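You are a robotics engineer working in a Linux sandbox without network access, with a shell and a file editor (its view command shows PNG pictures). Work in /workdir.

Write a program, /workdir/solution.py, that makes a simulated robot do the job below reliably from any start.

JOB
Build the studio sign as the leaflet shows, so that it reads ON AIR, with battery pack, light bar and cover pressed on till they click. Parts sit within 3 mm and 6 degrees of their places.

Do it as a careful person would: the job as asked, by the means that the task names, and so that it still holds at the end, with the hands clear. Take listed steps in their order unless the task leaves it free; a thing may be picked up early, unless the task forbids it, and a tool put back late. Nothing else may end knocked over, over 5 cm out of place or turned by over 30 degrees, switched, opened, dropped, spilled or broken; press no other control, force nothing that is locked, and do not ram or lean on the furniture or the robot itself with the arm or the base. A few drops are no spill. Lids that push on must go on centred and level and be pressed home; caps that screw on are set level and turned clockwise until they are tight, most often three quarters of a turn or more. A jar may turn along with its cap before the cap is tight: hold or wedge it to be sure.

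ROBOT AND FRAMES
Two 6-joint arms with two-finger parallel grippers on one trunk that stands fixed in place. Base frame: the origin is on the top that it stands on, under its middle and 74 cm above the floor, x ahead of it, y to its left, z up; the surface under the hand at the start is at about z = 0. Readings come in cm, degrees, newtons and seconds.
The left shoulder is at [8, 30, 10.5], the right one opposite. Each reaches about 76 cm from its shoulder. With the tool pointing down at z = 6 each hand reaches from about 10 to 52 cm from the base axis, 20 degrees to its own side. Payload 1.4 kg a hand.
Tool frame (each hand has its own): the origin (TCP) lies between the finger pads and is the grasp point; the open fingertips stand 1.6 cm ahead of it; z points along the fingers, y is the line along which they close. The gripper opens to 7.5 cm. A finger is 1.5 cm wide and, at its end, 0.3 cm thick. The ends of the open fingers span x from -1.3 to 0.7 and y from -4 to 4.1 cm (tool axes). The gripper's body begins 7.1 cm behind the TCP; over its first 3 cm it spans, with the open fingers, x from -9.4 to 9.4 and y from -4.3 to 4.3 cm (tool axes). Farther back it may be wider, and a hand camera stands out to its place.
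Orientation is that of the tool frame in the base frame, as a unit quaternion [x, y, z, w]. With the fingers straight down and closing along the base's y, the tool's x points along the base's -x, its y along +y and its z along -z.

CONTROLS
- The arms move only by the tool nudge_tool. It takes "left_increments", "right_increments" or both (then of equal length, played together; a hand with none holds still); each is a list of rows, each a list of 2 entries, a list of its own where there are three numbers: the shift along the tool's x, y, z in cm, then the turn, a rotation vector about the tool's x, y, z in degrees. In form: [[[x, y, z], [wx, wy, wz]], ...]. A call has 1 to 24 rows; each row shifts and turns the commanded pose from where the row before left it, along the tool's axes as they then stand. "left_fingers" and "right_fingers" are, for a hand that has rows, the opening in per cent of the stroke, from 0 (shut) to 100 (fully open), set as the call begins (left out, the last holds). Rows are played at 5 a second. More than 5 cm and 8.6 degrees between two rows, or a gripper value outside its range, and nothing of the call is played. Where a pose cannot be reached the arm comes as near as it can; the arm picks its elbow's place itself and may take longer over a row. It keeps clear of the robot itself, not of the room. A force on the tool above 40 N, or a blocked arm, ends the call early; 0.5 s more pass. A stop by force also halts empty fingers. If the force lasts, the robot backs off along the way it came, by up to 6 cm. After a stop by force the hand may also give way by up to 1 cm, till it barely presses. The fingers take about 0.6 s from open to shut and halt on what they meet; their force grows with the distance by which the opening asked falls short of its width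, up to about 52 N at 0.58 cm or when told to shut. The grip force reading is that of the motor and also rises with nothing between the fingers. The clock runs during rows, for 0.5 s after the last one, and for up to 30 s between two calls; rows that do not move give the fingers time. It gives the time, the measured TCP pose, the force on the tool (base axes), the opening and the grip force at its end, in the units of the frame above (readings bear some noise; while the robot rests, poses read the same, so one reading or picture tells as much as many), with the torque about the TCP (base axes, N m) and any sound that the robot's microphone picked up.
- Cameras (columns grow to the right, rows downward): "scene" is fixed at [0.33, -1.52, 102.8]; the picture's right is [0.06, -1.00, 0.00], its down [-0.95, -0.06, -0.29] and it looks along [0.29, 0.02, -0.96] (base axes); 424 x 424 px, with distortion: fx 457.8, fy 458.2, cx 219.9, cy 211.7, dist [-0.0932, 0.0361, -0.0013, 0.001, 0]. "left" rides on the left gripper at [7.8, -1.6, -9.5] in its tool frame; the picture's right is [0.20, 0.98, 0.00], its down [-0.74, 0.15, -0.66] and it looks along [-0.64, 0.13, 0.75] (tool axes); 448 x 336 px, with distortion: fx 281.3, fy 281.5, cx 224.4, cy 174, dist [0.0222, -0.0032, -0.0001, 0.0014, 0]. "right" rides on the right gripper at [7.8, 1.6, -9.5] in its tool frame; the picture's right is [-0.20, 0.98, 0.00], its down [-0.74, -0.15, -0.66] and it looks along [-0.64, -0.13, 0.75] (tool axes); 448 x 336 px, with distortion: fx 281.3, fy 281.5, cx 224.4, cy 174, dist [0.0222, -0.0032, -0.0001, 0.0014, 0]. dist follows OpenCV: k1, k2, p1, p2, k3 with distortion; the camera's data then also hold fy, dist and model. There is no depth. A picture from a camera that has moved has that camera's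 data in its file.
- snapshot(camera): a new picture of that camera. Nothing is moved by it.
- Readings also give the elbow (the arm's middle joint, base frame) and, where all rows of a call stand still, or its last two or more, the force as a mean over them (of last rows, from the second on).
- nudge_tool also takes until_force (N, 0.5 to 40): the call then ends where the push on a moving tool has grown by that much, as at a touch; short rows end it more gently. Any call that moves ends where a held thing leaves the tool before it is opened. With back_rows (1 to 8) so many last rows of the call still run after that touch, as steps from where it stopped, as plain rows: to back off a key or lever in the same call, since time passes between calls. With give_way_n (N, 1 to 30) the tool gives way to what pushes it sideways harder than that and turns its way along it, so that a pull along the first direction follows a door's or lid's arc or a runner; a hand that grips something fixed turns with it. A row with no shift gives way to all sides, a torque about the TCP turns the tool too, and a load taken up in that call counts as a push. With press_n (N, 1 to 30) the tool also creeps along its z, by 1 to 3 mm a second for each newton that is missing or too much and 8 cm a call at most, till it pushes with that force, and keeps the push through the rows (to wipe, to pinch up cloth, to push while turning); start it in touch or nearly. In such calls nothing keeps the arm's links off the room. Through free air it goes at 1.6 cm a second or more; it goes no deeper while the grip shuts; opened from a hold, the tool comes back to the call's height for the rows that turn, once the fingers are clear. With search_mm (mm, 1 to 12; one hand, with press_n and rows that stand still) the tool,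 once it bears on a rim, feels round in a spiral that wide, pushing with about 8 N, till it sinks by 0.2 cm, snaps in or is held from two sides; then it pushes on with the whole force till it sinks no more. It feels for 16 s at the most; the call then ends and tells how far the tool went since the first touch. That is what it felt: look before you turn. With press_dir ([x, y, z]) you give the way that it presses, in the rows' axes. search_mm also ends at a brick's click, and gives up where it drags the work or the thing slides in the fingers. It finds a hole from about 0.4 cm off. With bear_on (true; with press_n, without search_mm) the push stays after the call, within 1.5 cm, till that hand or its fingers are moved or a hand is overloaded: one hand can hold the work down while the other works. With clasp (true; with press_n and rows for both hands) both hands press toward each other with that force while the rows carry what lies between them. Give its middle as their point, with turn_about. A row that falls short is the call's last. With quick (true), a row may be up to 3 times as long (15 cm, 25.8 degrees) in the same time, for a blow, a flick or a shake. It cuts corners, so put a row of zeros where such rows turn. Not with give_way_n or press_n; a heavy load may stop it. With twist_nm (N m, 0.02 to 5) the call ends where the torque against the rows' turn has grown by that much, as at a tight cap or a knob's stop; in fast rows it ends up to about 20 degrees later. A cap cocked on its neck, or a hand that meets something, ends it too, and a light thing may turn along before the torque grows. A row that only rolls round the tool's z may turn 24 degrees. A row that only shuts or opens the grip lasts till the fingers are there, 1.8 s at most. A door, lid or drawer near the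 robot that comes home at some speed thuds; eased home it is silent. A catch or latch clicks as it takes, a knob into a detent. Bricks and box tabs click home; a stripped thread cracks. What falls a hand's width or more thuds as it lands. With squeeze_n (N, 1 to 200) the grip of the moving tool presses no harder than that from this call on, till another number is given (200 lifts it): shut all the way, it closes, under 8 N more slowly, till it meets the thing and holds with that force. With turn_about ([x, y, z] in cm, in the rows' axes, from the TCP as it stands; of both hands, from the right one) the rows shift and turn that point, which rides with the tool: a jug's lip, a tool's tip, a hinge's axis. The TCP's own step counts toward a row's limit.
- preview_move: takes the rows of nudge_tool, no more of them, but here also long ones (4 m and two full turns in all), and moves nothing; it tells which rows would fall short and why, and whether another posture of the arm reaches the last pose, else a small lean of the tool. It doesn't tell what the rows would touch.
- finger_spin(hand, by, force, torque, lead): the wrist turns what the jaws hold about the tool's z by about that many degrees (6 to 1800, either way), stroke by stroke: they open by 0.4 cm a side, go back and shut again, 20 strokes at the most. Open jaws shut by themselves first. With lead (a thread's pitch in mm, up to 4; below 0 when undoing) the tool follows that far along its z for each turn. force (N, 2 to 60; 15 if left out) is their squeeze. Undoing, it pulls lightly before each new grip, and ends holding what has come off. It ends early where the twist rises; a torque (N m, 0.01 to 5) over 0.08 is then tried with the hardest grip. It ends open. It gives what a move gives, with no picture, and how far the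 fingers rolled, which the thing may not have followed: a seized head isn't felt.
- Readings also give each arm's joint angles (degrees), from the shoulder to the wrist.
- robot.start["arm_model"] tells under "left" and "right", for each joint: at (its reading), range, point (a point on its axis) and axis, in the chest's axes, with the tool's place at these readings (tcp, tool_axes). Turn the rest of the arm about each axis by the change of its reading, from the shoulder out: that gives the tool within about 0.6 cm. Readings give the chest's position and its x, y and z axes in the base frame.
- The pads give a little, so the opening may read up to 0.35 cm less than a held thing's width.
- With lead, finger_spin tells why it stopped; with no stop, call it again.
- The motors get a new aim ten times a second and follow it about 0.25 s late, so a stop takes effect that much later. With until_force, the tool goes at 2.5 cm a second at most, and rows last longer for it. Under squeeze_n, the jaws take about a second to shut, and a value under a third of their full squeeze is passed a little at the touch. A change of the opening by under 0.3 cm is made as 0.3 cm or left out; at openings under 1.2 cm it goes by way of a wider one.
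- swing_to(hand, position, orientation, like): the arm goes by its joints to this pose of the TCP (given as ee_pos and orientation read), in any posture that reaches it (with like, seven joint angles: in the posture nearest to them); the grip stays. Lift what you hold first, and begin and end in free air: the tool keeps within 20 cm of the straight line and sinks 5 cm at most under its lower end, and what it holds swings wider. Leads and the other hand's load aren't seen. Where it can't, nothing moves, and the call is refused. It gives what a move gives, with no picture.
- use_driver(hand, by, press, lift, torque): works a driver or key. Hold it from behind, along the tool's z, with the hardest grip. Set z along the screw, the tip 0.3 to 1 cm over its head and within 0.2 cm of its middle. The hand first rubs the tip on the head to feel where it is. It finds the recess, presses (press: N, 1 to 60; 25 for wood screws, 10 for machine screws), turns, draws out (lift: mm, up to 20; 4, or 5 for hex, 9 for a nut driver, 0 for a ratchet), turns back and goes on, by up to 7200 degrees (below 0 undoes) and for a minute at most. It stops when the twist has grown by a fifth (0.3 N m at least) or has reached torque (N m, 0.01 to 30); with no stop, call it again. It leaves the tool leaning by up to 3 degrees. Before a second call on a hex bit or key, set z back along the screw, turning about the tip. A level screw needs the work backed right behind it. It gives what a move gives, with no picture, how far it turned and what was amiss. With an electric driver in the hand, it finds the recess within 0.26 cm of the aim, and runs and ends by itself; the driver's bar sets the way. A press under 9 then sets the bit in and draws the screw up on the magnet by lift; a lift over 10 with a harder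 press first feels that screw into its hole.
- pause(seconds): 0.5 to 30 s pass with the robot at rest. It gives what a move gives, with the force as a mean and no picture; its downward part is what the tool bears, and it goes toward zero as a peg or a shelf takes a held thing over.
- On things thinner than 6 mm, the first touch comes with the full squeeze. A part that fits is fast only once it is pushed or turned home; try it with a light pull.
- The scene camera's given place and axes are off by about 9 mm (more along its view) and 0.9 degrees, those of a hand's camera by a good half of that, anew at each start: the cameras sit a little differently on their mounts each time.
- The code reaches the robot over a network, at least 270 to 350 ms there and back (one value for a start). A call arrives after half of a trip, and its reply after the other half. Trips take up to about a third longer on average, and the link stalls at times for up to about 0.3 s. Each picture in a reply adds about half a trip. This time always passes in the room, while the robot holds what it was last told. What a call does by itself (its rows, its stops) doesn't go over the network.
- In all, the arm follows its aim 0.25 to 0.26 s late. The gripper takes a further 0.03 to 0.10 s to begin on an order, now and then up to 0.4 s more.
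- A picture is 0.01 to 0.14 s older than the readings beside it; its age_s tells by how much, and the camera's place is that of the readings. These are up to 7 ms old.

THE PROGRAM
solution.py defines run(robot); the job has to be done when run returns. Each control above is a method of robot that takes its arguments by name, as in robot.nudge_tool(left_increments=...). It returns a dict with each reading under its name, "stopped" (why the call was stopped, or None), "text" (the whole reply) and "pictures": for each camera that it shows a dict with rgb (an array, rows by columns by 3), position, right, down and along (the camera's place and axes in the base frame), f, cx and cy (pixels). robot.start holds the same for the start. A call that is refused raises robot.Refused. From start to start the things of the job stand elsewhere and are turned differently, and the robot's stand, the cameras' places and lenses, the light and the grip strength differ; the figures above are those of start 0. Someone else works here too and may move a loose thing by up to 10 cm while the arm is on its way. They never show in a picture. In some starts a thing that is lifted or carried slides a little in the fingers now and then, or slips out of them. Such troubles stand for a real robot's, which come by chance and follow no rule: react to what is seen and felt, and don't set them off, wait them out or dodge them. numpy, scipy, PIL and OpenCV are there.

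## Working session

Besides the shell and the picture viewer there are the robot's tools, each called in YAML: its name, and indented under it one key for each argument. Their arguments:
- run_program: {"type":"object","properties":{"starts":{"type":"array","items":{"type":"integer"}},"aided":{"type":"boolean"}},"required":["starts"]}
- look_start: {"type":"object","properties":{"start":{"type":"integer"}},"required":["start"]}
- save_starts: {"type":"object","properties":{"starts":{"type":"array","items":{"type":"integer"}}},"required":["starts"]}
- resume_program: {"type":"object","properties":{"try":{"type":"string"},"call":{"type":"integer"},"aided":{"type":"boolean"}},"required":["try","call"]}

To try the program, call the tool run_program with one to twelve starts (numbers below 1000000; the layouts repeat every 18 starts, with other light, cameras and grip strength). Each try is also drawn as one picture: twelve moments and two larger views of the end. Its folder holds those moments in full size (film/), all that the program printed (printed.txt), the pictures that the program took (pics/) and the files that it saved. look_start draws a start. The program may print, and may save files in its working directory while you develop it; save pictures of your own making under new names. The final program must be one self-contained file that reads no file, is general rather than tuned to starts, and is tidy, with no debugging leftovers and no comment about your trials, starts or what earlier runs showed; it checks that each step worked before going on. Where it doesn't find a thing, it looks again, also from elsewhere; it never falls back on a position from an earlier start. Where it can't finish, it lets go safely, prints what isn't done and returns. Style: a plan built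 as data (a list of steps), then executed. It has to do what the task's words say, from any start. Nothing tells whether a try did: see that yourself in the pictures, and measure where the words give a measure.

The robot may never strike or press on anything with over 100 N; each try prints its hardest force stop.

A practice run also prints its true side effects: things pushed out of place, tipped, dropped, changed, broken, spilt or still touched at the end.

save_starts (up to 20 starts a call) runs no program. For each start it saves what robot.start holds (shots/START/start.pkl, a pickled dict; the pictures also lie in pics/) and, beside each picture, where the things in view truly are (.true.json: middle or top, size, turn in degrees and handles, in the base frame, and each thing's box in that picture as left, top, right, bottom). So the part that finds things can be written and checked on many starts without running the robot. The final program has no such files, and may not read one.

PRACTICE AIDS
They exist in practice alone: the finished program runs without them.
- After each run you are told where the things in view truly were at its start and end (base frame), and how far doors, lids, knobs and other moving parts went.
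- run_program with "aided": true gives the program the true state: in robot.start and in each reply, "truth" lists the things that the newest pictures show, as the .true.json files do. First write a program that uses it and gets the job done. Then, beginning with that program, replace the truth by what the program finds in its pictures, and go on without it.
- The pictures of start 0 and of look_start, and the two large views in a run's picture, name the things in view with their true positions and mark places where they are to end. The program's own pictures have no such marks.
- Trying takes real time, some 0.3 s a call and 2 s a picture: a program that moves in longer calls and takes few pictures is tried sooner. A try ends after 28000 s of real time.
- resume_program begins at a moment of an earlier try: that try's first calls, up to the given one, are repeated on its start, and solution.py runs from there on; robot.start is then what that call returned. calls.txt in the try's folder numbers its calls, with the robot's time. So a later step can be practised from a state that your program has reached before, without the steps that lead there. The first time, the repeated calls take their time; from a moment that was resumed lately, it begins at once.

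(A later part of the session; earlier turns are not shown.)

```bash
cd /workdir && cat src/d_view.py src/i_eyes.py
```

```text
# ---------------------------------------------------------------- pictures

HEADINGS = 12


class View:
    """An undistorted picture with the pose of its camera (x right, y down, z along)."""

    def __init__(self, picture):
        self.f = float(picture["f"])
        self.centre = np.array([picture["cx"], picture["cy"]], float)
        lens = np.array([[self.f, 0, picture["cx"]], [0, picture.get("fy", self.f), picture["cy"]], [0, 0, 1]])
        ideal = np.array([[self.f, 0, picture["cx"]], [0, self.f, picture["cy"]], [0, 0, 1]])
        rgb = np.asarray(picture["rgb"], np.float32)
        self.size = rgb.shape[1::-1]
        maps = cv2.initUndistortRectifyMap(lens, np.array(picture.get("dist", [0] * 5), float), None, ideal,
                                           self.size, cv2.CV_32FC1)
        self.rgb = cv2.GaussianBlur(cv2.remap(rgb, *maps, cv2.INTER_CUBIC, borderMode=cv2.BORDER_REPLICATE), (0, 0), 0.6)
        self.rgb = np.maximum(self.rgb, 0)
        tone = 25 * np.log(self.rgb + 40)
        grey = tone.mean(2, keepdims=True)
        self.tone = grey + 2 * cv2.GaussianBlur(tone - grey, (0, 0), 0.5)
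        self.frame = (maps[0] > 2) & (maps[0] < self.size[0] - 3) & (maps[1] > 2) & (maps[1] < self.size[1] - 3)
        self.frame[[0, 1, -2, -1]] = False
        self.frame[:, [0, 1, -2, -1]] = False
        self.free = self.frame
        u, _, v = np.linalg.svd(np.column_stack([picture["right"], picture["down"], picture["along"]]))
        self.T = pose(u @ v, picture["position"])
        self.ridge_maps = {}

    def project(self, points):
        local = (np.asarray(points, float) - self.T[:3, 3]) @ self.T[:3, :3]
        depth = local[..., 2:]
        return np.where(depth > 1, self.centre + self.f * local[..., :2] / np.maximum(depth, 1), -1e4)

    def rays(self, pixels):
        flat = (np.asarray(pixels, float) - self.centre) / self.f
        return np.concatenate([flat, np.ones_like(flat[..., :1])], -1) @ self.T[:3, :3].T

    def at_height(self, pixels, z):
        rays = self.rays(pixels)
        return self.T[:3, 3] + rays * ((z - self.T[2, 3]) / np.minimum(rays[..., 2:], -1e-3))

    def lookup(self, image, pixels):
        """Nearest pixels of an image; its border stands for all that lies outside."""
        u = np.clip(np.rint(pixels[..., 0]), 0, self.size[0] - 1).astype(np.intp)
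        v = np.clip(np.rint(pixels[..., 1]), 0, self.size[1] - 1).astype(np.intp)
        return image[v, u]

    def sees(self, points):
        return self.lookup(self.free, self.project(points))

    def ridges(self, spread):
        """For each of HEADINGS normals, how near every pixel lies to an edge with that normal (0 to 1)."""
        if spread not in self.ridge_maps:
            gx = cv2.Sobel(self.tone, cv2.CV_32F, 1, 0, scale=1 / 8)
            gy = cv2.Sobel(self.tone, cv2.CV_32F, 0, 1, scale=1 / 8)
            xx, xy, yy = [cv2.GaussianBlur((a * b).sum(2), (0, 0), 0.6) for a, b in ((gx, gx), (gx, gy), (gy, gy))]
            strength = np.sqrt(np.hypot(xx - yy, 2 * xy))
            angle = 0.5 * np.arctan2(2 * xy, xx - yy)
            u, v = np.meshgrid(*[np.arange(n, dtype=np.float32) for n in self.size])
            crest = self.free & (strength > 0.7)
            for s in (-1, 1):
                crest &= strength >= cv2.remap(strength, u + s * np.cos(angle), v + s * np.sin(angle), cv2.INTER_LINEAR)
            weight = crest * np.minimum(1, strength / 2.5)
            maps = []
            for k in range(HEADINGS):
                off = np.abs((angle - k * np.pi / HEADINGS + np.pi / 2) % np.pi - np.pi / 2)
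                layer = (weight * np.clip(1.8 - off / 0.25, 0, 1)).astype(np.float32)
                maps.append(np.minimum(1, cv2.GaussianBlur(layer, (0, 0), spread) * 2.5 * spread))
            self.ridge_maps[spread] = np.array(maps)
        return self.ridge_maps[spread]

    def steps(self, pixels, normals, reach):
        """Offset along each normal to the likeliest colour step within reach, and that step's strength."""
        offsets = np.arange(-reach - 1.5, reach + 1.51, 0.5)
        line = pixels[:, None] + offsets[:, None] * normals[:, None]
        sideways = (normals[:, ::-1] * (1, -1))[:, None]
        profile = sum(cv2.remap(self.tone, (line + k * sideways).astype(np.float32), None, cv2.INTER_LINEAR,
                                borderMode=cv2.BORDER_REPLICATE) for k in (-1, 0, 1)) / 3
        slope = np.linalg.norm(profile[:, 4:] + profile[:, 3:-1] - profile[:, 1:-3] - profile[:, :-4], axis=2) / 3
        before, middle, after = slope[:, :-2], slope[:, 1:-1], slope[:, 2:]
        offsets = offsets[3:-3]
        crest = (middle >= before) & (middle > after) & (middle > 0.55) & self.lookup(self.free, line[:, 3:-3])
        merit = crest * middle / (middle + 2) * np.exp(-0.5 * (offsets / (0.6 * reach)) ** 2)
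        best = (np.arange(len(pixels)), merit.argmax(1))
        fine = 0.25 * (before[best] - after[best]) / np.minimum(before[best] - 2 * middle[best] + after[best], -1e-6)
        return offsets[best[1]] + np.clip(fine, -0.3, 0.3), middle[best] * crest[best]


def visible_edges(view, shape, T, others=()):
    """Indices of the shape's edge samples that the view shows; others are (shape, pose) pairs that may hide them."""
    eye = view.T[:3, 3]
    ray = apply(inv(T), eye) - shape.points
    ray /= np.linalg.norm(ray, axis=1, keepdims=True)
    a, b = (ray * shape.face_a).sum(1), (ray * shape.face_b).sum(1)
    keep = np.where(shape.sharp, np.maximum(a, b) > 0.02, a * b <= 0) & (np.abs((ray * shape.tangents).sum(1)) < 0.97)
    points = apply(T, shape.points)
    index = np.flatnonzero(keep & view.sees(points))
    for other, place in [(shape, T), *others]:
        if len(index):
            index = index[~other.hides(place, points[index], eye)]
    return index


def outline(view, points, tangents):
    """Pixels of edge points and the edges' normals in the picture."""
    pixels = view.project(points)
    along = view.project(points + 0.02 * tangents) - pixels
    along /= np.linalg.norm(along, axis=-1, keepdims=True) + 1e-12
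    return pixels, along[..., ::-1] * (1, -1)


def pixel_jacobian(view, points, normals, pivot):
    """How far edge points move along their normals (pixels) for a shift (cm) and a turn (degrees) about pivot."""
    local = (points - view.T[:3, 3]) @ view.T[:3, :3]
    slope = np.column_stack([normals, -(normals * local[:, :2]).sum(1) / local[:, 2]]) * (view.f / local[:, 2:])
    slope = slope @ view.T[:3, :3].T
    return np.hstack([slope, np.radians(np.cross(points - pivot, slope))])


def edge_evidence(view, points, tangents, reach, pivot):
    """Normal equations for moving the edges onto the picture's steps, and which samples lie on one already."""
    if len(points) == 0:
        return np.zeros((6, 6)), np.zeros(6), np.zeros(0)
    pixels, normals = outline(view, points, tangents)
    miss, strength = view.steps(pixels, normals, reach)
    trust = np.minimum(1, strength / 2.5)
    weight = trust / (1 + (miss / (0.3 * reach)) ** 2) ** 2
    J = pixel_jacobian(view, points, normals, pivot)
    return J.T @ (J * weight[:, None]), J.T @ (weight * miss), trust * np.exp(-0.5 * (miss / 0.8) ** 2)


def edge_samples(views, shape, T, others=()):
    """For each view, the points and tangents (site frame) of the shape's edges that it shows."""
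    found = []
    for view in views:
        index = visible_edges(view, shape, T, others)
        found.append((view, apply(T, shape.points[index]), shape.tangents[index] @ T[:3, :3].T))
    return found


def fit_motion(samples, pivot, covariance, reaches, motion=np.eye(4)):
    """The likeliest motion that lays edge samples on their pictures' steps, its normal equations and each sample's fit."""
    prior = np.linalg.inv(covariance)
    for reach in reaches:
        evidence = [edge_evidence(view, apply(motion, points), tangents @ motion[:3, :3].T, reach, pivot)
                    for view, points, tangents in samples]
        H, g = sum(e[0] for e in evidence), sum(e[1] for e in evidence)
        so_far = untwist(motion, pivot)
        motion = twist(np.linalg.solve(H + prior, g - prior @ so_far), pivot) @ motion
    return motion, H, g + H @ so_far, np.concatenate([e[2] for e in evidence])


def twists(steps, pivot):
    """The motions of many steps at once."""
    motions = np.tile(np.eye(4), (len(steps), 1, 1))
    motions[:, :3, :3] = Rotation.from_rotvec(steps[:, 3:], degrees=True).as_matrix()
    motions[:, :3, 3] = steps[:, :3] + pivot - motions[:, :3, :3] @ pivot
    return motions


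def ridge_score(view, points, tangents, motions, spread):
    """Mean edge response of the points under each of many small motions."""
    _, normals = outline(view, points, tangents)
    heading = np.rint(np.arctan2(normals[:, 1], normals[:, 0]) / np.pi * HEADINGS).astype(np.intp) % HEADINGS
    points = np.vstack([points.T, np.ones(len(points))]).astype(np.float32)
    scores = []
    for some in np.array_split(motions, 1 + len(motions) // 2000):
        local = (inv(view.T) @ some)[:, :3].astype(np.float32) @ points
        scale = view.f / np.maximum(local[:, 2], 1)
        u = np.clip(local[:, 0] * scale + float(view.centre[0] + 0.5), 0, view.size[0] - 1).astype(np.intp)
        v = np.clip(local[:, 1] * scale + float(view.centre[1] + 0.5), 0, view.size[1] - 1).astype(np.intp)
        scores.append(view.ridges(spread)[heading, v, u].mean(1))
    return np.concatenate(scores)


def likely_motions(samples, pivot, covariance, count):
    """Searches all motions that the covariance allows, and gives the best few that differ."""
    samples = [(view, p[::1 + len(p) // 250], t[::1 + len(p) // 250]) for view, p, t in samples if len(p)]
    root = np.linalg.cholesky(covariance)
    J = np.vstack([pixel_jacobian(view, p, outline(view, p, t)[1], pivot) for view, p, t in samples]) @ root
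    _, sigma, axes = np.linalg.svd(J / math.sqrt(len(J)), full_matrices=False)
    step = 1.5
    while np.prod(2 * np.floor(3 * sigma / step) + 1) > 90000:
        step *= 1.1
    grid = lattice(*[np.arange(-(3 * s // step), 3 * s // step + 1) for s in sigma])
    unusual = ((grid * step / np.maximum(sigma, 1e-9)) ** 2).sum(1)
    grid, unusual = grid[unusual < 12], unusual[unusual < 12]
    motions = twists((grid * step / np.maximum(sigma, 1e-9)) @ axes @ root.T, pivot)
    score = sum(len(p) * ridge_score(view, p, t, motions, round(step)) for view, p, t in samples) / len(J)
    score -= 0.003 * unusual
    best = []
    while len(best) < count and score.max() > -1:
        best.append(motions[score.argmax()])
        score[np.abs(grid - grid[score.argmax()]).max(1) <= 1] = -1
    return best, step


def slid_motions(samples, motion, covariance):
    """Long edges fit anywhere along themselves: gives the motions slid along them that suit the other edges best."""
    tangents = np.vstack([t for _, _, t in samples])
    found = []
    for along in np.linalg.eigh(tangents.T @ tangents)[1].T[1:]:
        across = [(view, apply(motion, p[keep]), t[keep] @ motion[:3, :3].T)
                  for view, p, t in samples for keep in [np.abs(t @ along) < 0.8] if keep.any()]
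        along = motion[:3, :3] @ along
        reach = min(4.0, 4 * math.sqrt(along @ covariance[:3, :3] @ along))
        slides = np.array([shift(s * along) for s in np.arange(-reach, reach, 0.04)])
        if across and reach > 0.15:
            score = sum(len(p) * ridge_score(view, p, t, slides, 1) for view, p, t in across)
            if np.linalg.norm(slides[score.argmax(), :3, 3]) > 0.1:
                found.append(slides[score.argmax()] @ motion)
    return found


def match_edges(samples, pivot, covariance, count=5):
    """Search and fit in one; gives what fit_motion gives."""
    starts, step = likely_motions(samples, pivot, covariance, count)
    reaches = [r for r in (8, 8, 6, 6, 4, 4) if r <= 2.7 * step] + [3, 2, 2]
    prior = np.linalg.inv(covariance)

    def merit(fit):
        moved = untwist(fit[0], pivot)
        return fit[3].sum() - 0.5 * moved @ prior @ moved

    best = max((fit_motion(samples, pivot, covariance, reaches, start) for start in starts), key=merit)
    return max([best] + [fit_motion(samples, pivot, covariance, (3, 3, 2, 2), start)
                         for start in slid_motions(samples, best[0], covariance)], key=merit)


def cover(view, hulls, grow):
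    """The pixels covered by convex bodies, each given by its corners."""
    mask = np.zeros(view.size[::-1], np.uint8)
    for hull in hulls:
        hull = np.asarray(hull, float)
        depth = (hull - view.T[:3, 3]) @ view.T[:3, 2] - 1.1
        cuts = [a + (b - a) * da / (da - db) for a, da in zip(hull, depth) for b, db in zip(hull, depth) if da > 0 > db]
        if depth.max() > 0:
            pixels = view.project(np.vstack([hull[depth > 0], *cuts]))
            corners = cv2.convexHull(np.rint(np.clip(pixels, -3e4, 3e4) * 8).astype(np.int32))
            cv2.fillConvexPoly(mask, corners, 1, shift=3)
    return cv2.dilate(mask, cv2.getStructuringElement(cv2.MORPH_ELLIPSE, (2 * grow + 1,) * 2)) > 0


# ---------------------------------------------------------------- looking

def corners(obstacle):
    T, half = obstacle
    return apply(T, lattice(*[(-h, h) for h in half]))


def blueness(rgb):
    r, g, b = np.moveaxis(rgb, -1, 0)
    return np.clip((np.minimum(b - r, 2 * (g - r)) / (r + g + b + 10) - 0.03) / 0.04, -1, 1)


def find_board(view):
    """The board's pose in the frame of the view, from its colour; None if nothing like it is seen."""
    xs, ys = np.arange(-5, 80, 0.5), np.arange(-85, 85, 0.5)
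    pixels = view.project(lattice(xs, ys, [BOARD_TOP])).reshape(len(xs), len(ys), 2)
    top_view = (view.lookup(blueness(view.rgb), pixels) * view.lookup(view.free, pixels)).astype(np.float32)
    best = (1500, None)
    for turn in range(-20, 21, 2):
        local = lattice(np.arange(-22, 22.1, 0.5), np.arange(-42, 42.1, 0.5), [0]) @ rot(Z, turn)
        beyond = (np.abs(local[:, :2]) - BOARD_HALF).max(1)
        plinth = (np.abs(local[:, :2] - (PLINTH_X, 0)) < PLINTH_HALF).all(1)
        template = np.where(plinth, -1, np.where(beyond < 0, 1, -1.0 * (beyond < 3))).reshape(89, 169)
        match = cv2.matchTemplate(top_view, template.astype(np.float32), cv2.TM_CCORR)
        i, j = np.unravel_index(match.argmax(), match.shape)
        if match[i, j] > best[0]:
            best = (match[i, j], pose(rot(Z, turn), (xs[i] + 22, ys[j] + 42, 0)))
    return best[1]


def tool_orientations():
    return np.array([rot(Z, turn) @ rot(Y, pitch) @ rot(X, roll) @ DOWN
                     for turn in range(0, 360, 15) for pitch in range(-42, 43, 12) for roll in range(-40, 41, 20)])


ORIENTATIONS = tool_orientations()
SURPRISE = np.diag([0.2, 0.2, 0.2, 0.25, 0.25, 0.25]) ** 2


class Eyes:
    """Takes pictures, ties them to the site and finds places to look from."""

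    def __init__(self, robot, world):
        self.robot, self.world = robot, world
        self.scene_pose = None

    def occluders(self, skip=()):
        return [(SITE, np.eye(4))] + [(part.shape, part.pose) for part in self.world.standing(skip)] + [
            (arm.part.shape, arm.pose() @ arm.hold) for arm in self.world.arms.values()
            if arm.part is not None and arm.part not in skip]

    def hide_arms(self, view, arms, grow):
        for arm in arms:
            boxes = arm.boxes()
            hulls = [apply(arm.pose(), hull) for hull in finger_hulls(arm.opening)]
            view.free = view.free & ~cover(view, hulls + [corners(b) for b in boxes[:4] + boxes[7:]], grow)

    def find_site(self):
        """Finds the board in the scene picture, and from it where the robot stands."""
        view = View(self.robot.snapshot(camera="scene")["pictures"]["scene"])
        self.hide_arms(view, self.world.arms.values(), 4)
        board = find_board(view)
        if board is None:
            raise Trouble("the work board is not to be seen")
        given = view.T
        view.T = inv(board) @ given
        for spread in ([1, 1, 0.7, 0.7, 0.7, 1.5], [0.3, 0.3, 0.7, 0.7, 0.7, 0.4]):
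            motion, _, _, fit = match_edges(edge_samples([view], SITE, np.eye(4)), np.zeros(3), np.diag(spread) ** 2)
            view.T = inv(motion) @ view.T
        if fit.mean() < 0.3:
            raise Trouble("the work board is not clearly seen")
        self.scene_pose = view.T
        board = given @ inv(view.T)
        ray = board[:3, 3] - given[:3, 3]
        middle = given[:3, 3] - ray * given[2, 3] / ray[2]
        self.world.calibration.stand = inv(pose(rot(Z, rotvec(board[:3, :3])[2]), middle))
        return view

    def scene(self):
        view = View(self.robot.snapshot(camera="scene")["pictures"]["scene"])
        view.T = self.scene_pose
        self.hide_arms(view, self.world.arms.values(), 2)
        return view

    def calibrate_mount(self, arm):
        shots = []
        for opening in (4.5, 2.0, STROKE):
            arm.fingers(opening)
            shots.append((View(self.robot.snapshot(camera=arm.side)["pictures"][arm.side]), arm.opening))
        arm.mount, fit = fit_mount(arm.side, shots)
        return fit

    def look(self, arm):
        """A picture of the arm's camera, placed by the edges of the site, which also calibrates the arm."""
        view = View(self.robot.snapshot(camera=arm.side)["pictures"][arm.side])
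        arm.note(inverse(arm.side, view.T @ inv(nominal_mount(arm.side))))
        view.arm = arm
        view.T = arm.pose() @ arm.mount
        view.free = view.frame & ~gripper_mask(view, arm.mount, arm.opening)
        self.hide_arms(view, [self.world.other(arm)], 2)
        calibration, pivot, predicted = self.world.calibration, arm.pose()[:3, 3], view.T
        spread = calibration.uncertainty(arm.side, arm.q, pivot) + SURPRISE
        samples = edge_samples([view], SITE, np.eye(4), self.occluders()[1:])
        view.fit = 0
        if len(samples[0][1]) >= 20:
            motion = match_edges(samples, pivot, spread)[0]
            view.T = inv(motion) @ predicted
            _, points, tangents = edge_samples([view], SITE, np.eye(4), self.occluders()[1:])[0]
            fit = edge_evidence(view, points, tangents, 2, pivot)[2]
            view.T = predicted
            axis = np.abs(tangents).argmax(1)
            sound = np.array([fit[axis == k].sum() > 3 + 0.33 * (axis == k).sum() for k in range(3)])[axis]
            if sound.sum() >= max(15, len(sound) / 2):
                _, H, g, _ = fit_motion([(view, points[sound], tangents[sound])], pivot, spread, (2, 2), motion)
                calibration.learn(arm.side, arm.q, pivot, H, -g)
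                view.T, view.fit = arm.pose() @ arm.mount, fit.mean()
        return view

    def fit_part(self, part, place, views, covariance):
        """The pose near place that best suits the views, and how well it does (0 to 1)."""
        pivot, others = apply(place, part.middle), self.occluders([part])
        samples = edge_samples(views, part.shape, place, others)
        if sum(len(points) for _, points, _ in samples) < 12:
            return place, 0
        motion = match_edges(samples, pivot, covariance)[0]
        samples = [(view, apply(inv(motion), points), tangents @ motion[:3, :3])
                   for view, points, tangents in edge_samples(views, part.shape, motion @ place, others)]
        motion, _, _, fit = fit_motion(samples, pivot, covariance, (2, 2), motion)
        return motion @ place, fit.mean() if len(fit) >= 12 else 0

    def measure_held(self, arm, views, slack):
        """Corrects where the part sits in the hand; slack is how far (cm) it may have slid between the pads."""
        tool = arm.pose()
        lever = apply(arm.hold, arm.part.middle) - (0, 0, 0.5)
        spread = np.diag([slack, 0.04, slack, 0.5, 1 + 8 * slack, 0.5]) ** 2
        J = np.kron(np.eye(2), tool[:3, :3]) @ np.block([[np.eye(3), np.radians(np.cross(np.eye(3), lever)).T],
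                                                         [np.zeros((3, 3)), np.eye(3)]])
        place, fit = self.fit_part(arm.part, tool @ arm.hold, views, J @ spread @ J.T)
        if fit > 0.3:
            arm.hold = inv(tool) @ place
        return fit

    def in_sight(self, eye, points, skip=(), screens=()):
        """The share of the points that nothing known hides from the eye."""
        hidden = screened(list(screens) + self.world.surroundings, points, eye)
        for shape, T in self.occluders(skip):
            hidden |= shape.hides(T, points, eye)
        return 1 - hidden.mean()

    def vantage(self, arms, points, distance, dislike, skip=(), keep_clear=()):
        """The arm and posture that best show the points; dislike rates lines of sight (unit vectors, n by 3)."""
        target = np.mean(points, 0)
        options = []
        for arm in arms:
            cameras = ORIENTATIONS @ arm.mount[:3, :3]
            for scale, row in lattice((1, 1.25, 1.6, 2.1), (-0.18, -0.38)):
                sight = cameras @ unit((0, row, 1))
                T = np.tile(np.eye(4), (len(sight), 1, 1))
                T[:, :3, :3] = ORIENTATIONS
                T[:, :3, 3] = target - scale * distance * sight - ORIENTATIONS @ arm.mount[:3, 3]
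                q = arm.joints(T)
                cost = (dislike(sight) + 2.5 * math.log(scale) + np.linalg.norm((q - arm.q) * JOINT_LEVER, axis=1) / 80)
                usable = (leeway(q) > 3) & (T[:, 2, 3] > ABOVE_LOOSE_THINGS + 1.6)
                options += [(c, arm, posture) for c, posture in zip(cost[usable], q[usable])]
        options.sort(key=lambda option: option[0])
        obstacles = self.world.obstacles() + list(keep_clear)
        best = (math.inf, None, None)
        for cost, arm, q in options[:500]:
            if cost >= best[0]:
                break
            centres, radii, T = self.world.balls(arm, q[None], arm.opening)
            if ((centres[0, :, 2] - radii).min() < ABOVE_LOOSE_THINGS
                    or self.world.room(arm, q[None], arm.opening, obstacles)[0] < self.world.margin(arm, q) + 0.3):
                continue
            camera = T[0] @ arm.mount
            local = apply(inv(camera), points)
            u, v = local[:, 0] / local[:, 2], local[:, 1] / local[:, 2]
            framed = (np.abs(u) < 0.72) & (v > -0.56) & ((v < -0.06) | (np.abs(u) < 0.15) & (v < 0.3))
            cost += 4 * (1 - framed.mean()) + 6 * (1 - self.in_sight(camera[:3, 3], points, skip, keep_clear))
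            if cost < best[0]:
                best = (cost, arm, q)
        return best[1:]
```

```bash
cd /workdir && cat src/j_plan.py src/l_skills.py
```

```text
# ---------------------------------------------------------------- choosing hands and grasps

LIFT, RELEASE_GAP = 3.0, 1.0
APPROACH_GAP = 2.4
PICK_STYLES = ((APPROACH_GAP, 0, 0), (1.3, 0, 1.5), (1.3, 6, 5), (1.3, -6, 5), (1.1, 12, 10), (1.1, -12, 10))
MEETING_TURNS = Rotation.random(1500, random_state=1).as_matrix()
MEETING_PLACES = lattice((24, 31), (-9, 0, 9), (21, 28))


def stand_off(part, grasp):
    """How far the hand goes back from a grasp until its fingertips are well clear of the part."""
    return apply(inv(grasp.T), part.shape.corners)[:, 2].min().clip(-4.5, 0) * -1 + 3.6


class Option:
    """One way of doing a move, with its cost."""

    def __init__(self, cost, arm, grasp, **details):
        self.cost, self.arm, self.grasp = cost, arm, grasp
        self.__dict__.update(details)


def cheapest(options):
    return min(options, key=lambda option: option.cost, default=None)


class Planner:
    """Works out which hand takes a part, how, and whether it must be set down or handed over on its way."""

    def __init__(self, world):
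        self.world = world

    def strain(self, arm, tools):
        """A cost for each run of tool poses (..., k, 4, 4); infinite where one is out of reach."""
        spare = leeway(arm.joints(tools)).min(-1)
        return np.where(spare > 2, 12 / np.maximum(spare, 2), np.inf)

    def tightness(self, arm, tools, opening, obstacles):
        """A cost for poses that lead away from a part, the first of them at the part; infinite where one collides."""
        centres, radii, _ = self.world.balls(arm, arm.joints(tools), opening)
        radii = radii + 0.4 * (radii > 1.5)
        room = np.minimum(clearance(centres, radii, obstacles, 2), self.world.own_clearance(arm, centres, radii))
        return math.inf if room.min() < 0.1 or room[-1] < 0.4 else 1.2 / (room[1:].min() + 0.15)

    def ways_in(self, part, grasp, place, lean=np.eye(4)):
        back = stand_off(part, grasp)
        return np.array([place @ grasp.T @ lean @ shift(0, 0, -d) for d in (0, 1, (1 + back) / 2, back)])

    def pick(self, arm, part, grasp, place, obstacles, styles=PICK_STYLES):
        """The grasp as an option, with a narrower opening or a sideways lean if the room calls for it."""
        if (place @ grasp.T)[2, 2] > -0.3:
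            return None
        best = None
        for extra, angle, penalty in styles:
            if best and grasp.cost + penalty > best.cost:
                break
            opening = min(STROKE, grasp.width + extra)
            lean = turn_at(rot(X, angle), FINGERTIP) @ shift(0, 0, -opening / 2 * math.sin(math.radians(abs(angle))))
            tools = self.ways_in(part, grasp, place, lean)
            cost = grasp.cost + penalty + self.strain(arm, np.vstack([tools, [shift(0, 0, LIFT) @ tools[0]]]))
            if np.isfinite(cost):
                cost += self.tightness(arm, tools, opening, obstacles)
            if cost < (best.cost if best else math.inf):
                best = Option(cost, arm, grasp, opening=opening, lean=lean)
        return best

    def put(self, arm, part, grasp, place, rise, obstacles):
        """The cost of lowering the part onto a place from rise above it, letting go and drawing back."""
        down = np.array([shift(0, 0, h) @ place @ grasp.T for h in (0, 1, rise / 2, rise)])
        away = self.ways_in(part, grasp, place)
        cost = grasp.cost + self.strain(arm, np.vstack([down, away]))
        for tools, opening in ((away, grasp.width + RELEASE_GAP), (down, grasp.width)):
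            if np.isfinite(cost):
                cost += self.tightness(arm, tools, opening, obstacles) / 2
        return cost

    def picks(self, part, place):
        obstacles = self.world.obstacles([part])
        found = [self.pick(arm, part, grasp, place, obstacles) for arm in self.world.arms.values() for grasp in part.grasps]
        return [option for option in found if option]

    def seatings(self, part, holds=None):
        obstacles = self.world.obstacles([part])
        holds = holds or [(arm, grasp) for arm in self.world.arms.values() for grasp in part.grasps]
        found = [cheapest(Option(self.put(arm, part, grasp, seat, part.depth + 2, obstacles) + 1.5 * grasp.cost,
                                 arm, grasp, seat=seat) for seat in part.seats)
                 for arm, grasp in holds if grasp.T[2, 2] < -0.3]
        return [option for option in found if np.isfinite(option.cost)]

    def spots(self, part, attitude):
        """Free places on the board or the table for the part, turned about the vertical from an attitude."""
        resting = pose(attitude) @ shift(-part.middle)
        resting[2, 3] -= apply(resting, part.shape.corners)[:, 2].min()
        reach = np.linalg.norm(apply(resting, part.shape.corners)[:, :2], axis=1).max()
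        points = lattice(np.arange(-24, 12, 2.5), np.arange(-32, 33, 2.5))
        beyond = (np.abs(points) - BOARD_HALF).max(1)
        points = np.column_stack([points, np.where(beyond < 0, BOARD_TOP, 0)])[np.abs(beyond) > min(reach, 3.5) + 0.7]
        turns = np.array([pose(rot(Z, turn)) for turn in range(0, 360, 20)])
        places = np.array([shift(point) @ turns for point in points]).reshape(-1, 4, 4)
        feeler = np.unique(np.round(apply(resting, part.balls[:, :3]) * (1, 1, 0) / 1.5) * 1.5, axis=0) + (0, 0, 2.4)
        centres = feeler @ places[:, :3, :3].transpose(0, 2, 1) + places[:, None, :3, 3]
        obstacles = [b for b in self.world.obstacles([part]) if b is not FIXTURES[0]]
        return places[clearance(centres, np.full(len(feeler), 2.3), obstacles) > 0] @ resting

    def relay(self, part, firsts, lasts, attitude=np.eye(3)):
        """The best of the first holds for setting the part down so that one of the last holds can take it up."""
        places, obstacles = self.spots(part, attitude), self.world.obstacles([part])
        firsts, lasts = [sorted((o for o in options if attitude[2] @ o.grasp.T[:3, 2] < -0.3), key=lambda o: o.cost)[:14]
                         for options in (firsts, lasts)]
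        if not (len(places) and firsts and lasts):
            return None
        tables = [np.array([o.cost + self.strain(o.arm, (places @ o.grasp.T @ shift(0, 0, -2))[:, None]) for o in options])
                  for options in (firsts, lasts)]
        hope = tables[0].min(0) + tables[1].min(0)
        best = None
        for k in np.argsort(hope)[:60]:
            if not hope[k] < (best.cost - 1.5 if best else math.inf):
                break
            first = cheapest(Option(firsts[i].cost + self.put(firsts[i].arm, part, firsts[i].grasp, places[k], LIFT, obstacles),
                                    firsts[i].arm, firsts[i].grasp) for i in np.argsort(tables[0][:, k])[:3])
            onward = [(lasts[i].cost, self.pick(lasts[i].arm, part, lasts[i].grasp, places[k], obstacles, PICK_STYLES[:1]))
                      for i in np.argsort(tables[1][:, k])[:3]]
            cost = first.cost + min([c + option.cost for c, option in onward if option], default=math.inf)
            if cost < (best.cost if best else math.inf):
                best = Option(cost, first.arm, first.grasp, move="set down", place=places[k])
        return best

    def hand_gap(self, part, giver, taker):
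        """The least gap between two hands on one part, while the one comes and the other leaves."""
        def hand(option, extra, back):
            return carried(option.grasp.T @ shift(0, 0, -back), gripper_balls(option.arm.mount, option.grasp.width + extra))

        holding, taking = hand(giver, 0, 0), hand(taker, 0, 0)
        return min([ball_gap(holding, hand(taker, APPROACH_GAP, back)) for back in (0, 2.5)]
                   + [ball_gap(taking, hand(giver, RELEASE_GAP, back)) for back in (0, 2.5)])

    def meeting(self, part, giver, taker, places, hope, obstacles):
        """The first of the places where both arms are clear of each other and of the room."""
        for k in np.argsort(hope)[:25]:
            if np.isinf(hope[k]):
                break
            tools = [self.ways_in(part, o.grasp, places[k])[[0, -1]] for o in (giver, taker)]
            if np.isinf(self.strain(giver.arm, tools[0]) + self.strain(taker.arm, tools[1])):
                continue
            postures = [o.arm.joints(T) for o, T in zip((giver, taker), tools)]
            links = [link_boxes(self.world.calibration.forward(o.arm.side, q[0])[1]) for o, q in zip((giver, taker), postures)]
            if all(self.world.room(o.arm, q, o.grasp.width + 2, obstacles + other).min() > 2.5
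                   for o, q, other in zip((giver, taker), postures, links[::-1])):
                return k
        return None

    def hand_over(self, part, givers, takers):
        """The best pair of holds, and a place in the air where the part can go from the one to the other."""
        places = np.tile(np.eye(4), (len(MEETING_PLACES), len(MEETING_TURNS), 1, 1))
        places[..., :3, :3] = MEETING_TURNS
        places[..., :3, 3] = MEETING_PLACES[:, None] - MEETING_TURNS @ part.middle
        places = (self.world.calibration.base() @ places).reshape(-1, 4, 4)
        obstacles, tables, best = self.world.obstacles([part]), {}, None

        def table(option):
            if option not in tables:
                tools = places @ option.grasp.T
                tables[option] = self.strain(option.arm, tools[:, None]) + 2 * (1 + tools[:, 2, 2]) ** 2
            return tables[option]

        pairs = sorted(((a.cost + b.cost, a, b) for a in givers for b in takers if a.arm is not b.arm), key=lambda p: p[0])
        for cost, giver, taker in pairs[:1500]:
            if best and cost + 3 > best.cost:
                break
            between = self.hand_gap(part, giver, taker)
            if between > 0.5:
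                hope = table(giver) + table(taker)
                cost += 2 / between
                if cost + hope.min() < (best.cost if best else math.inf):
                    k = self.meeting(part, giver, taker, places, hope, obstacles)
                    if k is not None and cost + hope[k] < (best.cost if best else math.inf):
                        best = Option(cost + hope[k], giver.arm, giver.grasp, move="hand over", place=places[k], taker=taker)
        return best

    def onward_holds(self, part, seatings):
        """All holds from which one more transfer should lead to a hold for seating."""
        found = []
        for arm in self.world.arms.values():
            takers = sorted((s for s in seatings if s.arm is not arm), key=lambda s: s.cost)[:6]
            for grasp in part.grasps:
                option = Option(grasp.cost + 4, arm, grasp)
                hand = carried(grasp.T, gripper_balls(arm.mount, grasp.width + RELEASE_GAP))
                if (grasp.T[2, 2] < -0.6 and (hand[:, 2] - hand[:, 3]).min() > 0.2
                        or any(self.hand_gap(part, option, taker) > 0.6 for taker in takers)):
                    found.append(option)
        return found

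    def next_move(self, part, holds):
        """Of the holds that the part may be in, the best, with what to do next: seat, set down or hand over."""
        seatings = self.seatings(part)
        options = [Option(hold.cost + s.cost, s.arm, s.grasp, move="seat", seat=s.seat) for hold in holds
                   for s in ([s for s in seatings if (s.arm, s.grasp) == (hold.arm, hold.grasp)]
                             if hold.grasp in part.grasps else self.seatings(part, [(hold.arm, hold.grasp)]))]

        def consider(search, effort, lasts, *more):
            if holds and lasts and (cheapest(holds).cost + cheapest(lasts).cost + effort + 2
                                    < min([option.cost for option in options], default=math.inf)):
                option = search(part, holds, lasts, *more)
                if option:
                    option.cost += effort
                    options.append(option)

        consider(self.relay, 4, seatings)
        consider(self.hand_over, 3, seatings)
        if not options:
            onward = self.onward_holds(part, seatings)
            sides = [np.eye(3)] + [rot(axis, angle) for axis in (X, Y) for angle in (-90, 90)]
            consider(self.relay, 4, onward, max(sides, key=lambda R: R[2] @ part.pose[2, :3]))
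            consider(self.hand_over, 3, onward)
        if not options:
            raise Trouble(f"no way to take the {part.name} to its place")
        return cheapest(options)


# ---------------------------------------------------------------- handling the parts

TIPS = np.array([(-0.15, -1, 1.6), (-0.15, 1, 1.6), (0, 0, -1.0)])
RESTING_SPREAD = np.diag([0.5, 0.5, 0.15, 0.7, 0.7, 3]) ** 2


def underside(part):
    return part.shape.corners[::2]


class Hands:
    """Picks parts up, passes them on and puts them down."""

    def __init__(self, world, eyes, planner):
        self.world, self.eyes, self.planner = world, eyes, planner

    def held(self, arm):
        """The present hold as an option for the planner."""
        grasp = copy.copy(arm.grasp)
        grasp.T = inv(arm.hold)
        return Option(0, arm, grasp)

    def close_on(self, arm, part, grasp, place):
        """Shuts the fingers on the part; the pads centre it, the rest of its pose stays as it was."""
        arm.fingers(0)
        print('  closed', part.name, grasp.width, arm.opening, arm.reply[arm.side + '_finger_force'])
        if not -0.45 < arm.opening - grasp.width < 0.2:
            arm.fingers(min(STROKE, max(arm.opening, grasp.width) + RELEASE_GAP))
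            return False
        off = untwist(inv(grasp.T) @ inv(place) @ arm.pose(), FINGERTIP)
        print('  off', off)
        arm.part, arm.grasp = part, grasp
        arm.hold = inv(grasp.T @ twist(off * (1, 0, 1, 0, 1, 0), FINGERTIP))
        return True

    def pick_up(self, part, option):
        arm, grasp = option.arm, option.grasp
        arm.fingers(option.opening)
        self.world.travel(arm, arm.joints(self.planner.ways_in(part, grasp, part.pose, option.lean)[-1]))
        for attempt in range(3):
            place, fit = self.eyes.fit_part(part, part.pose, [self.eyes.look(arm)], RESTING_SPREAD)
            print('  pick fit %.2f' % fit, untwist(place @ inv(part.pose), apply(place, part.middle)))
            if fit < 0.3:
                part.pose = None
                raise Trouble(f"the {part.name} is not where it was")
            part.pose = place
            tools = self.planner.ways_in(part, grasp, place, option.lean)
            miss = apply(inv(tools[-1]) @ arm.pose(), FINGERTIP) - FINGERTIP
            if np.linalg.norm(miss[:2]) < 0.35:
                break
            arm.slide(tools[-1])
        arm.slide(tools[1])
        arm.slide(tools[0], 0.35)
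        print('  settle', arm.settle(tools[0], TIPS, 0.15, 2))
        if not self.close_on(arm, part, grasp, place):
            arm.slide(tools[-1])
            part.pose = None
            raise Trouble(f"the fingers missed the {part.name}")
        arm.slide(shift(0, 0, LIFT) @ arm.pose(), 0.5)

    def let_go(self, arm):
        part, grasp = arm.part, self.held(arm).grasp
        part.pose = arm.pose() @ arm.hold
        arm.part = None
        arm.fingers(min(STROKE, grasp.width + RELEASE_GAP))
        arm.slide(arm.pose() @ shift(0, 0, -stand_off(part, grasp)), 0.5)

    def set_down(self, arm, place):
        part = arm.part
        self.world.travel(arm, arm.joints(shift(0, 0, LIFT) @ place @ inv(arm.hold)))
        print('  held fit', self.eyes.measure_held(arm, [self.eyes.look(arm)], 0.2))
        arm.slide(shift(0, 0, 0.8) @ place @ inv(arm.hold))
        arm.slide(shift(0, 0, -0.2) @ place @ inv(arm.hold), 0.2, touching=True)
        print('  down', untwist(arm.pose() @ arm.hold @ inv(place), place[:3, 3]))
        self.let_go(arm)

    def hand_over(self, giver, place, option):
        part, taker = giver.part, option.arm
        taker.fingers(min(STROKE, option.grasp.width + APPROACH_GAP))
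        self.world.travel(giver, giver.joints(place @ inv(giver.hold)))
        print('  held fit', self.eyes.measure_held(giver, [self.eyes.look(giver)], 0.3))
        place = giver.pose() @ giver.hold
        self.world.travel(taker, taker.joints(self.planner.ways_in(part, option.grasp, place)[-1]), False)
        for attempt in range(3):
            view = self.eyes.look(taker)
            place, fit = self.eyes.fit_part(part, giver.pose() @ giver.hold, [view], np.diag([0.4, 0.4, 0.4, 1, 1, 1]) ** 2)
            print('  hand-over fit %.2f' % fit, untwist(place @ inv(giver.pose() @ giver.hold), apply(place, part.middle)))
            tools = self.planner.ways_in(part, option.grasp, place)
            miss = apply(inv(tools[-1]) @ taker.pose(), FINGERTIP) - FINGERTIP
            if np.linalg.norm(miss[:2]) < 0.35:
                break
            taker.slide(tools[-1])
        taker.slide(tools[1])
        taker.slide(tools[0], 0.35)
        print('  settle', taker.settle(tools[0], TIPS, 0.15, 2))
        if not self.close_on(taker, part, option.grasp, place):
            taker.slide(tools[-1])
            raise Trouble(f"the fingers missed the {part.name}")
        self.let_go(giver)

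    def bring(self, part):
        """Takes the part, by as many transfers as it needs, into a hand that can seat it."""
        for transfer in range(6):
            arm = next((arm for arm in self.world.arms.values() if arm.part is part), None)
            if arm is None:
                self.eyes.locate(part)
                picks = self.planner.picks(part, part.pose)
                move = self.planner.next_move(part, picks)
                self.pick_up(part, next(p for p in picks if (p.arm, p.grasp) == (move.arm, move.grasp)))
                continue
            move = self.planner.next_move(part, [self.held(arm)])
            print(part.name, arm.side, move.move, round(move.cost, 1), arm.grasp.T[:3, 2], arm.reply['t'])
            if move.move == "seat":
                return arm, move.seat
            if move.move == "set down":
                self.set_down(arm, move.place)
            else:
                self.hand_over(arm, move.place, move.taker)
        raise Trouble(f"the {part.name} could not be brought to its place")
```

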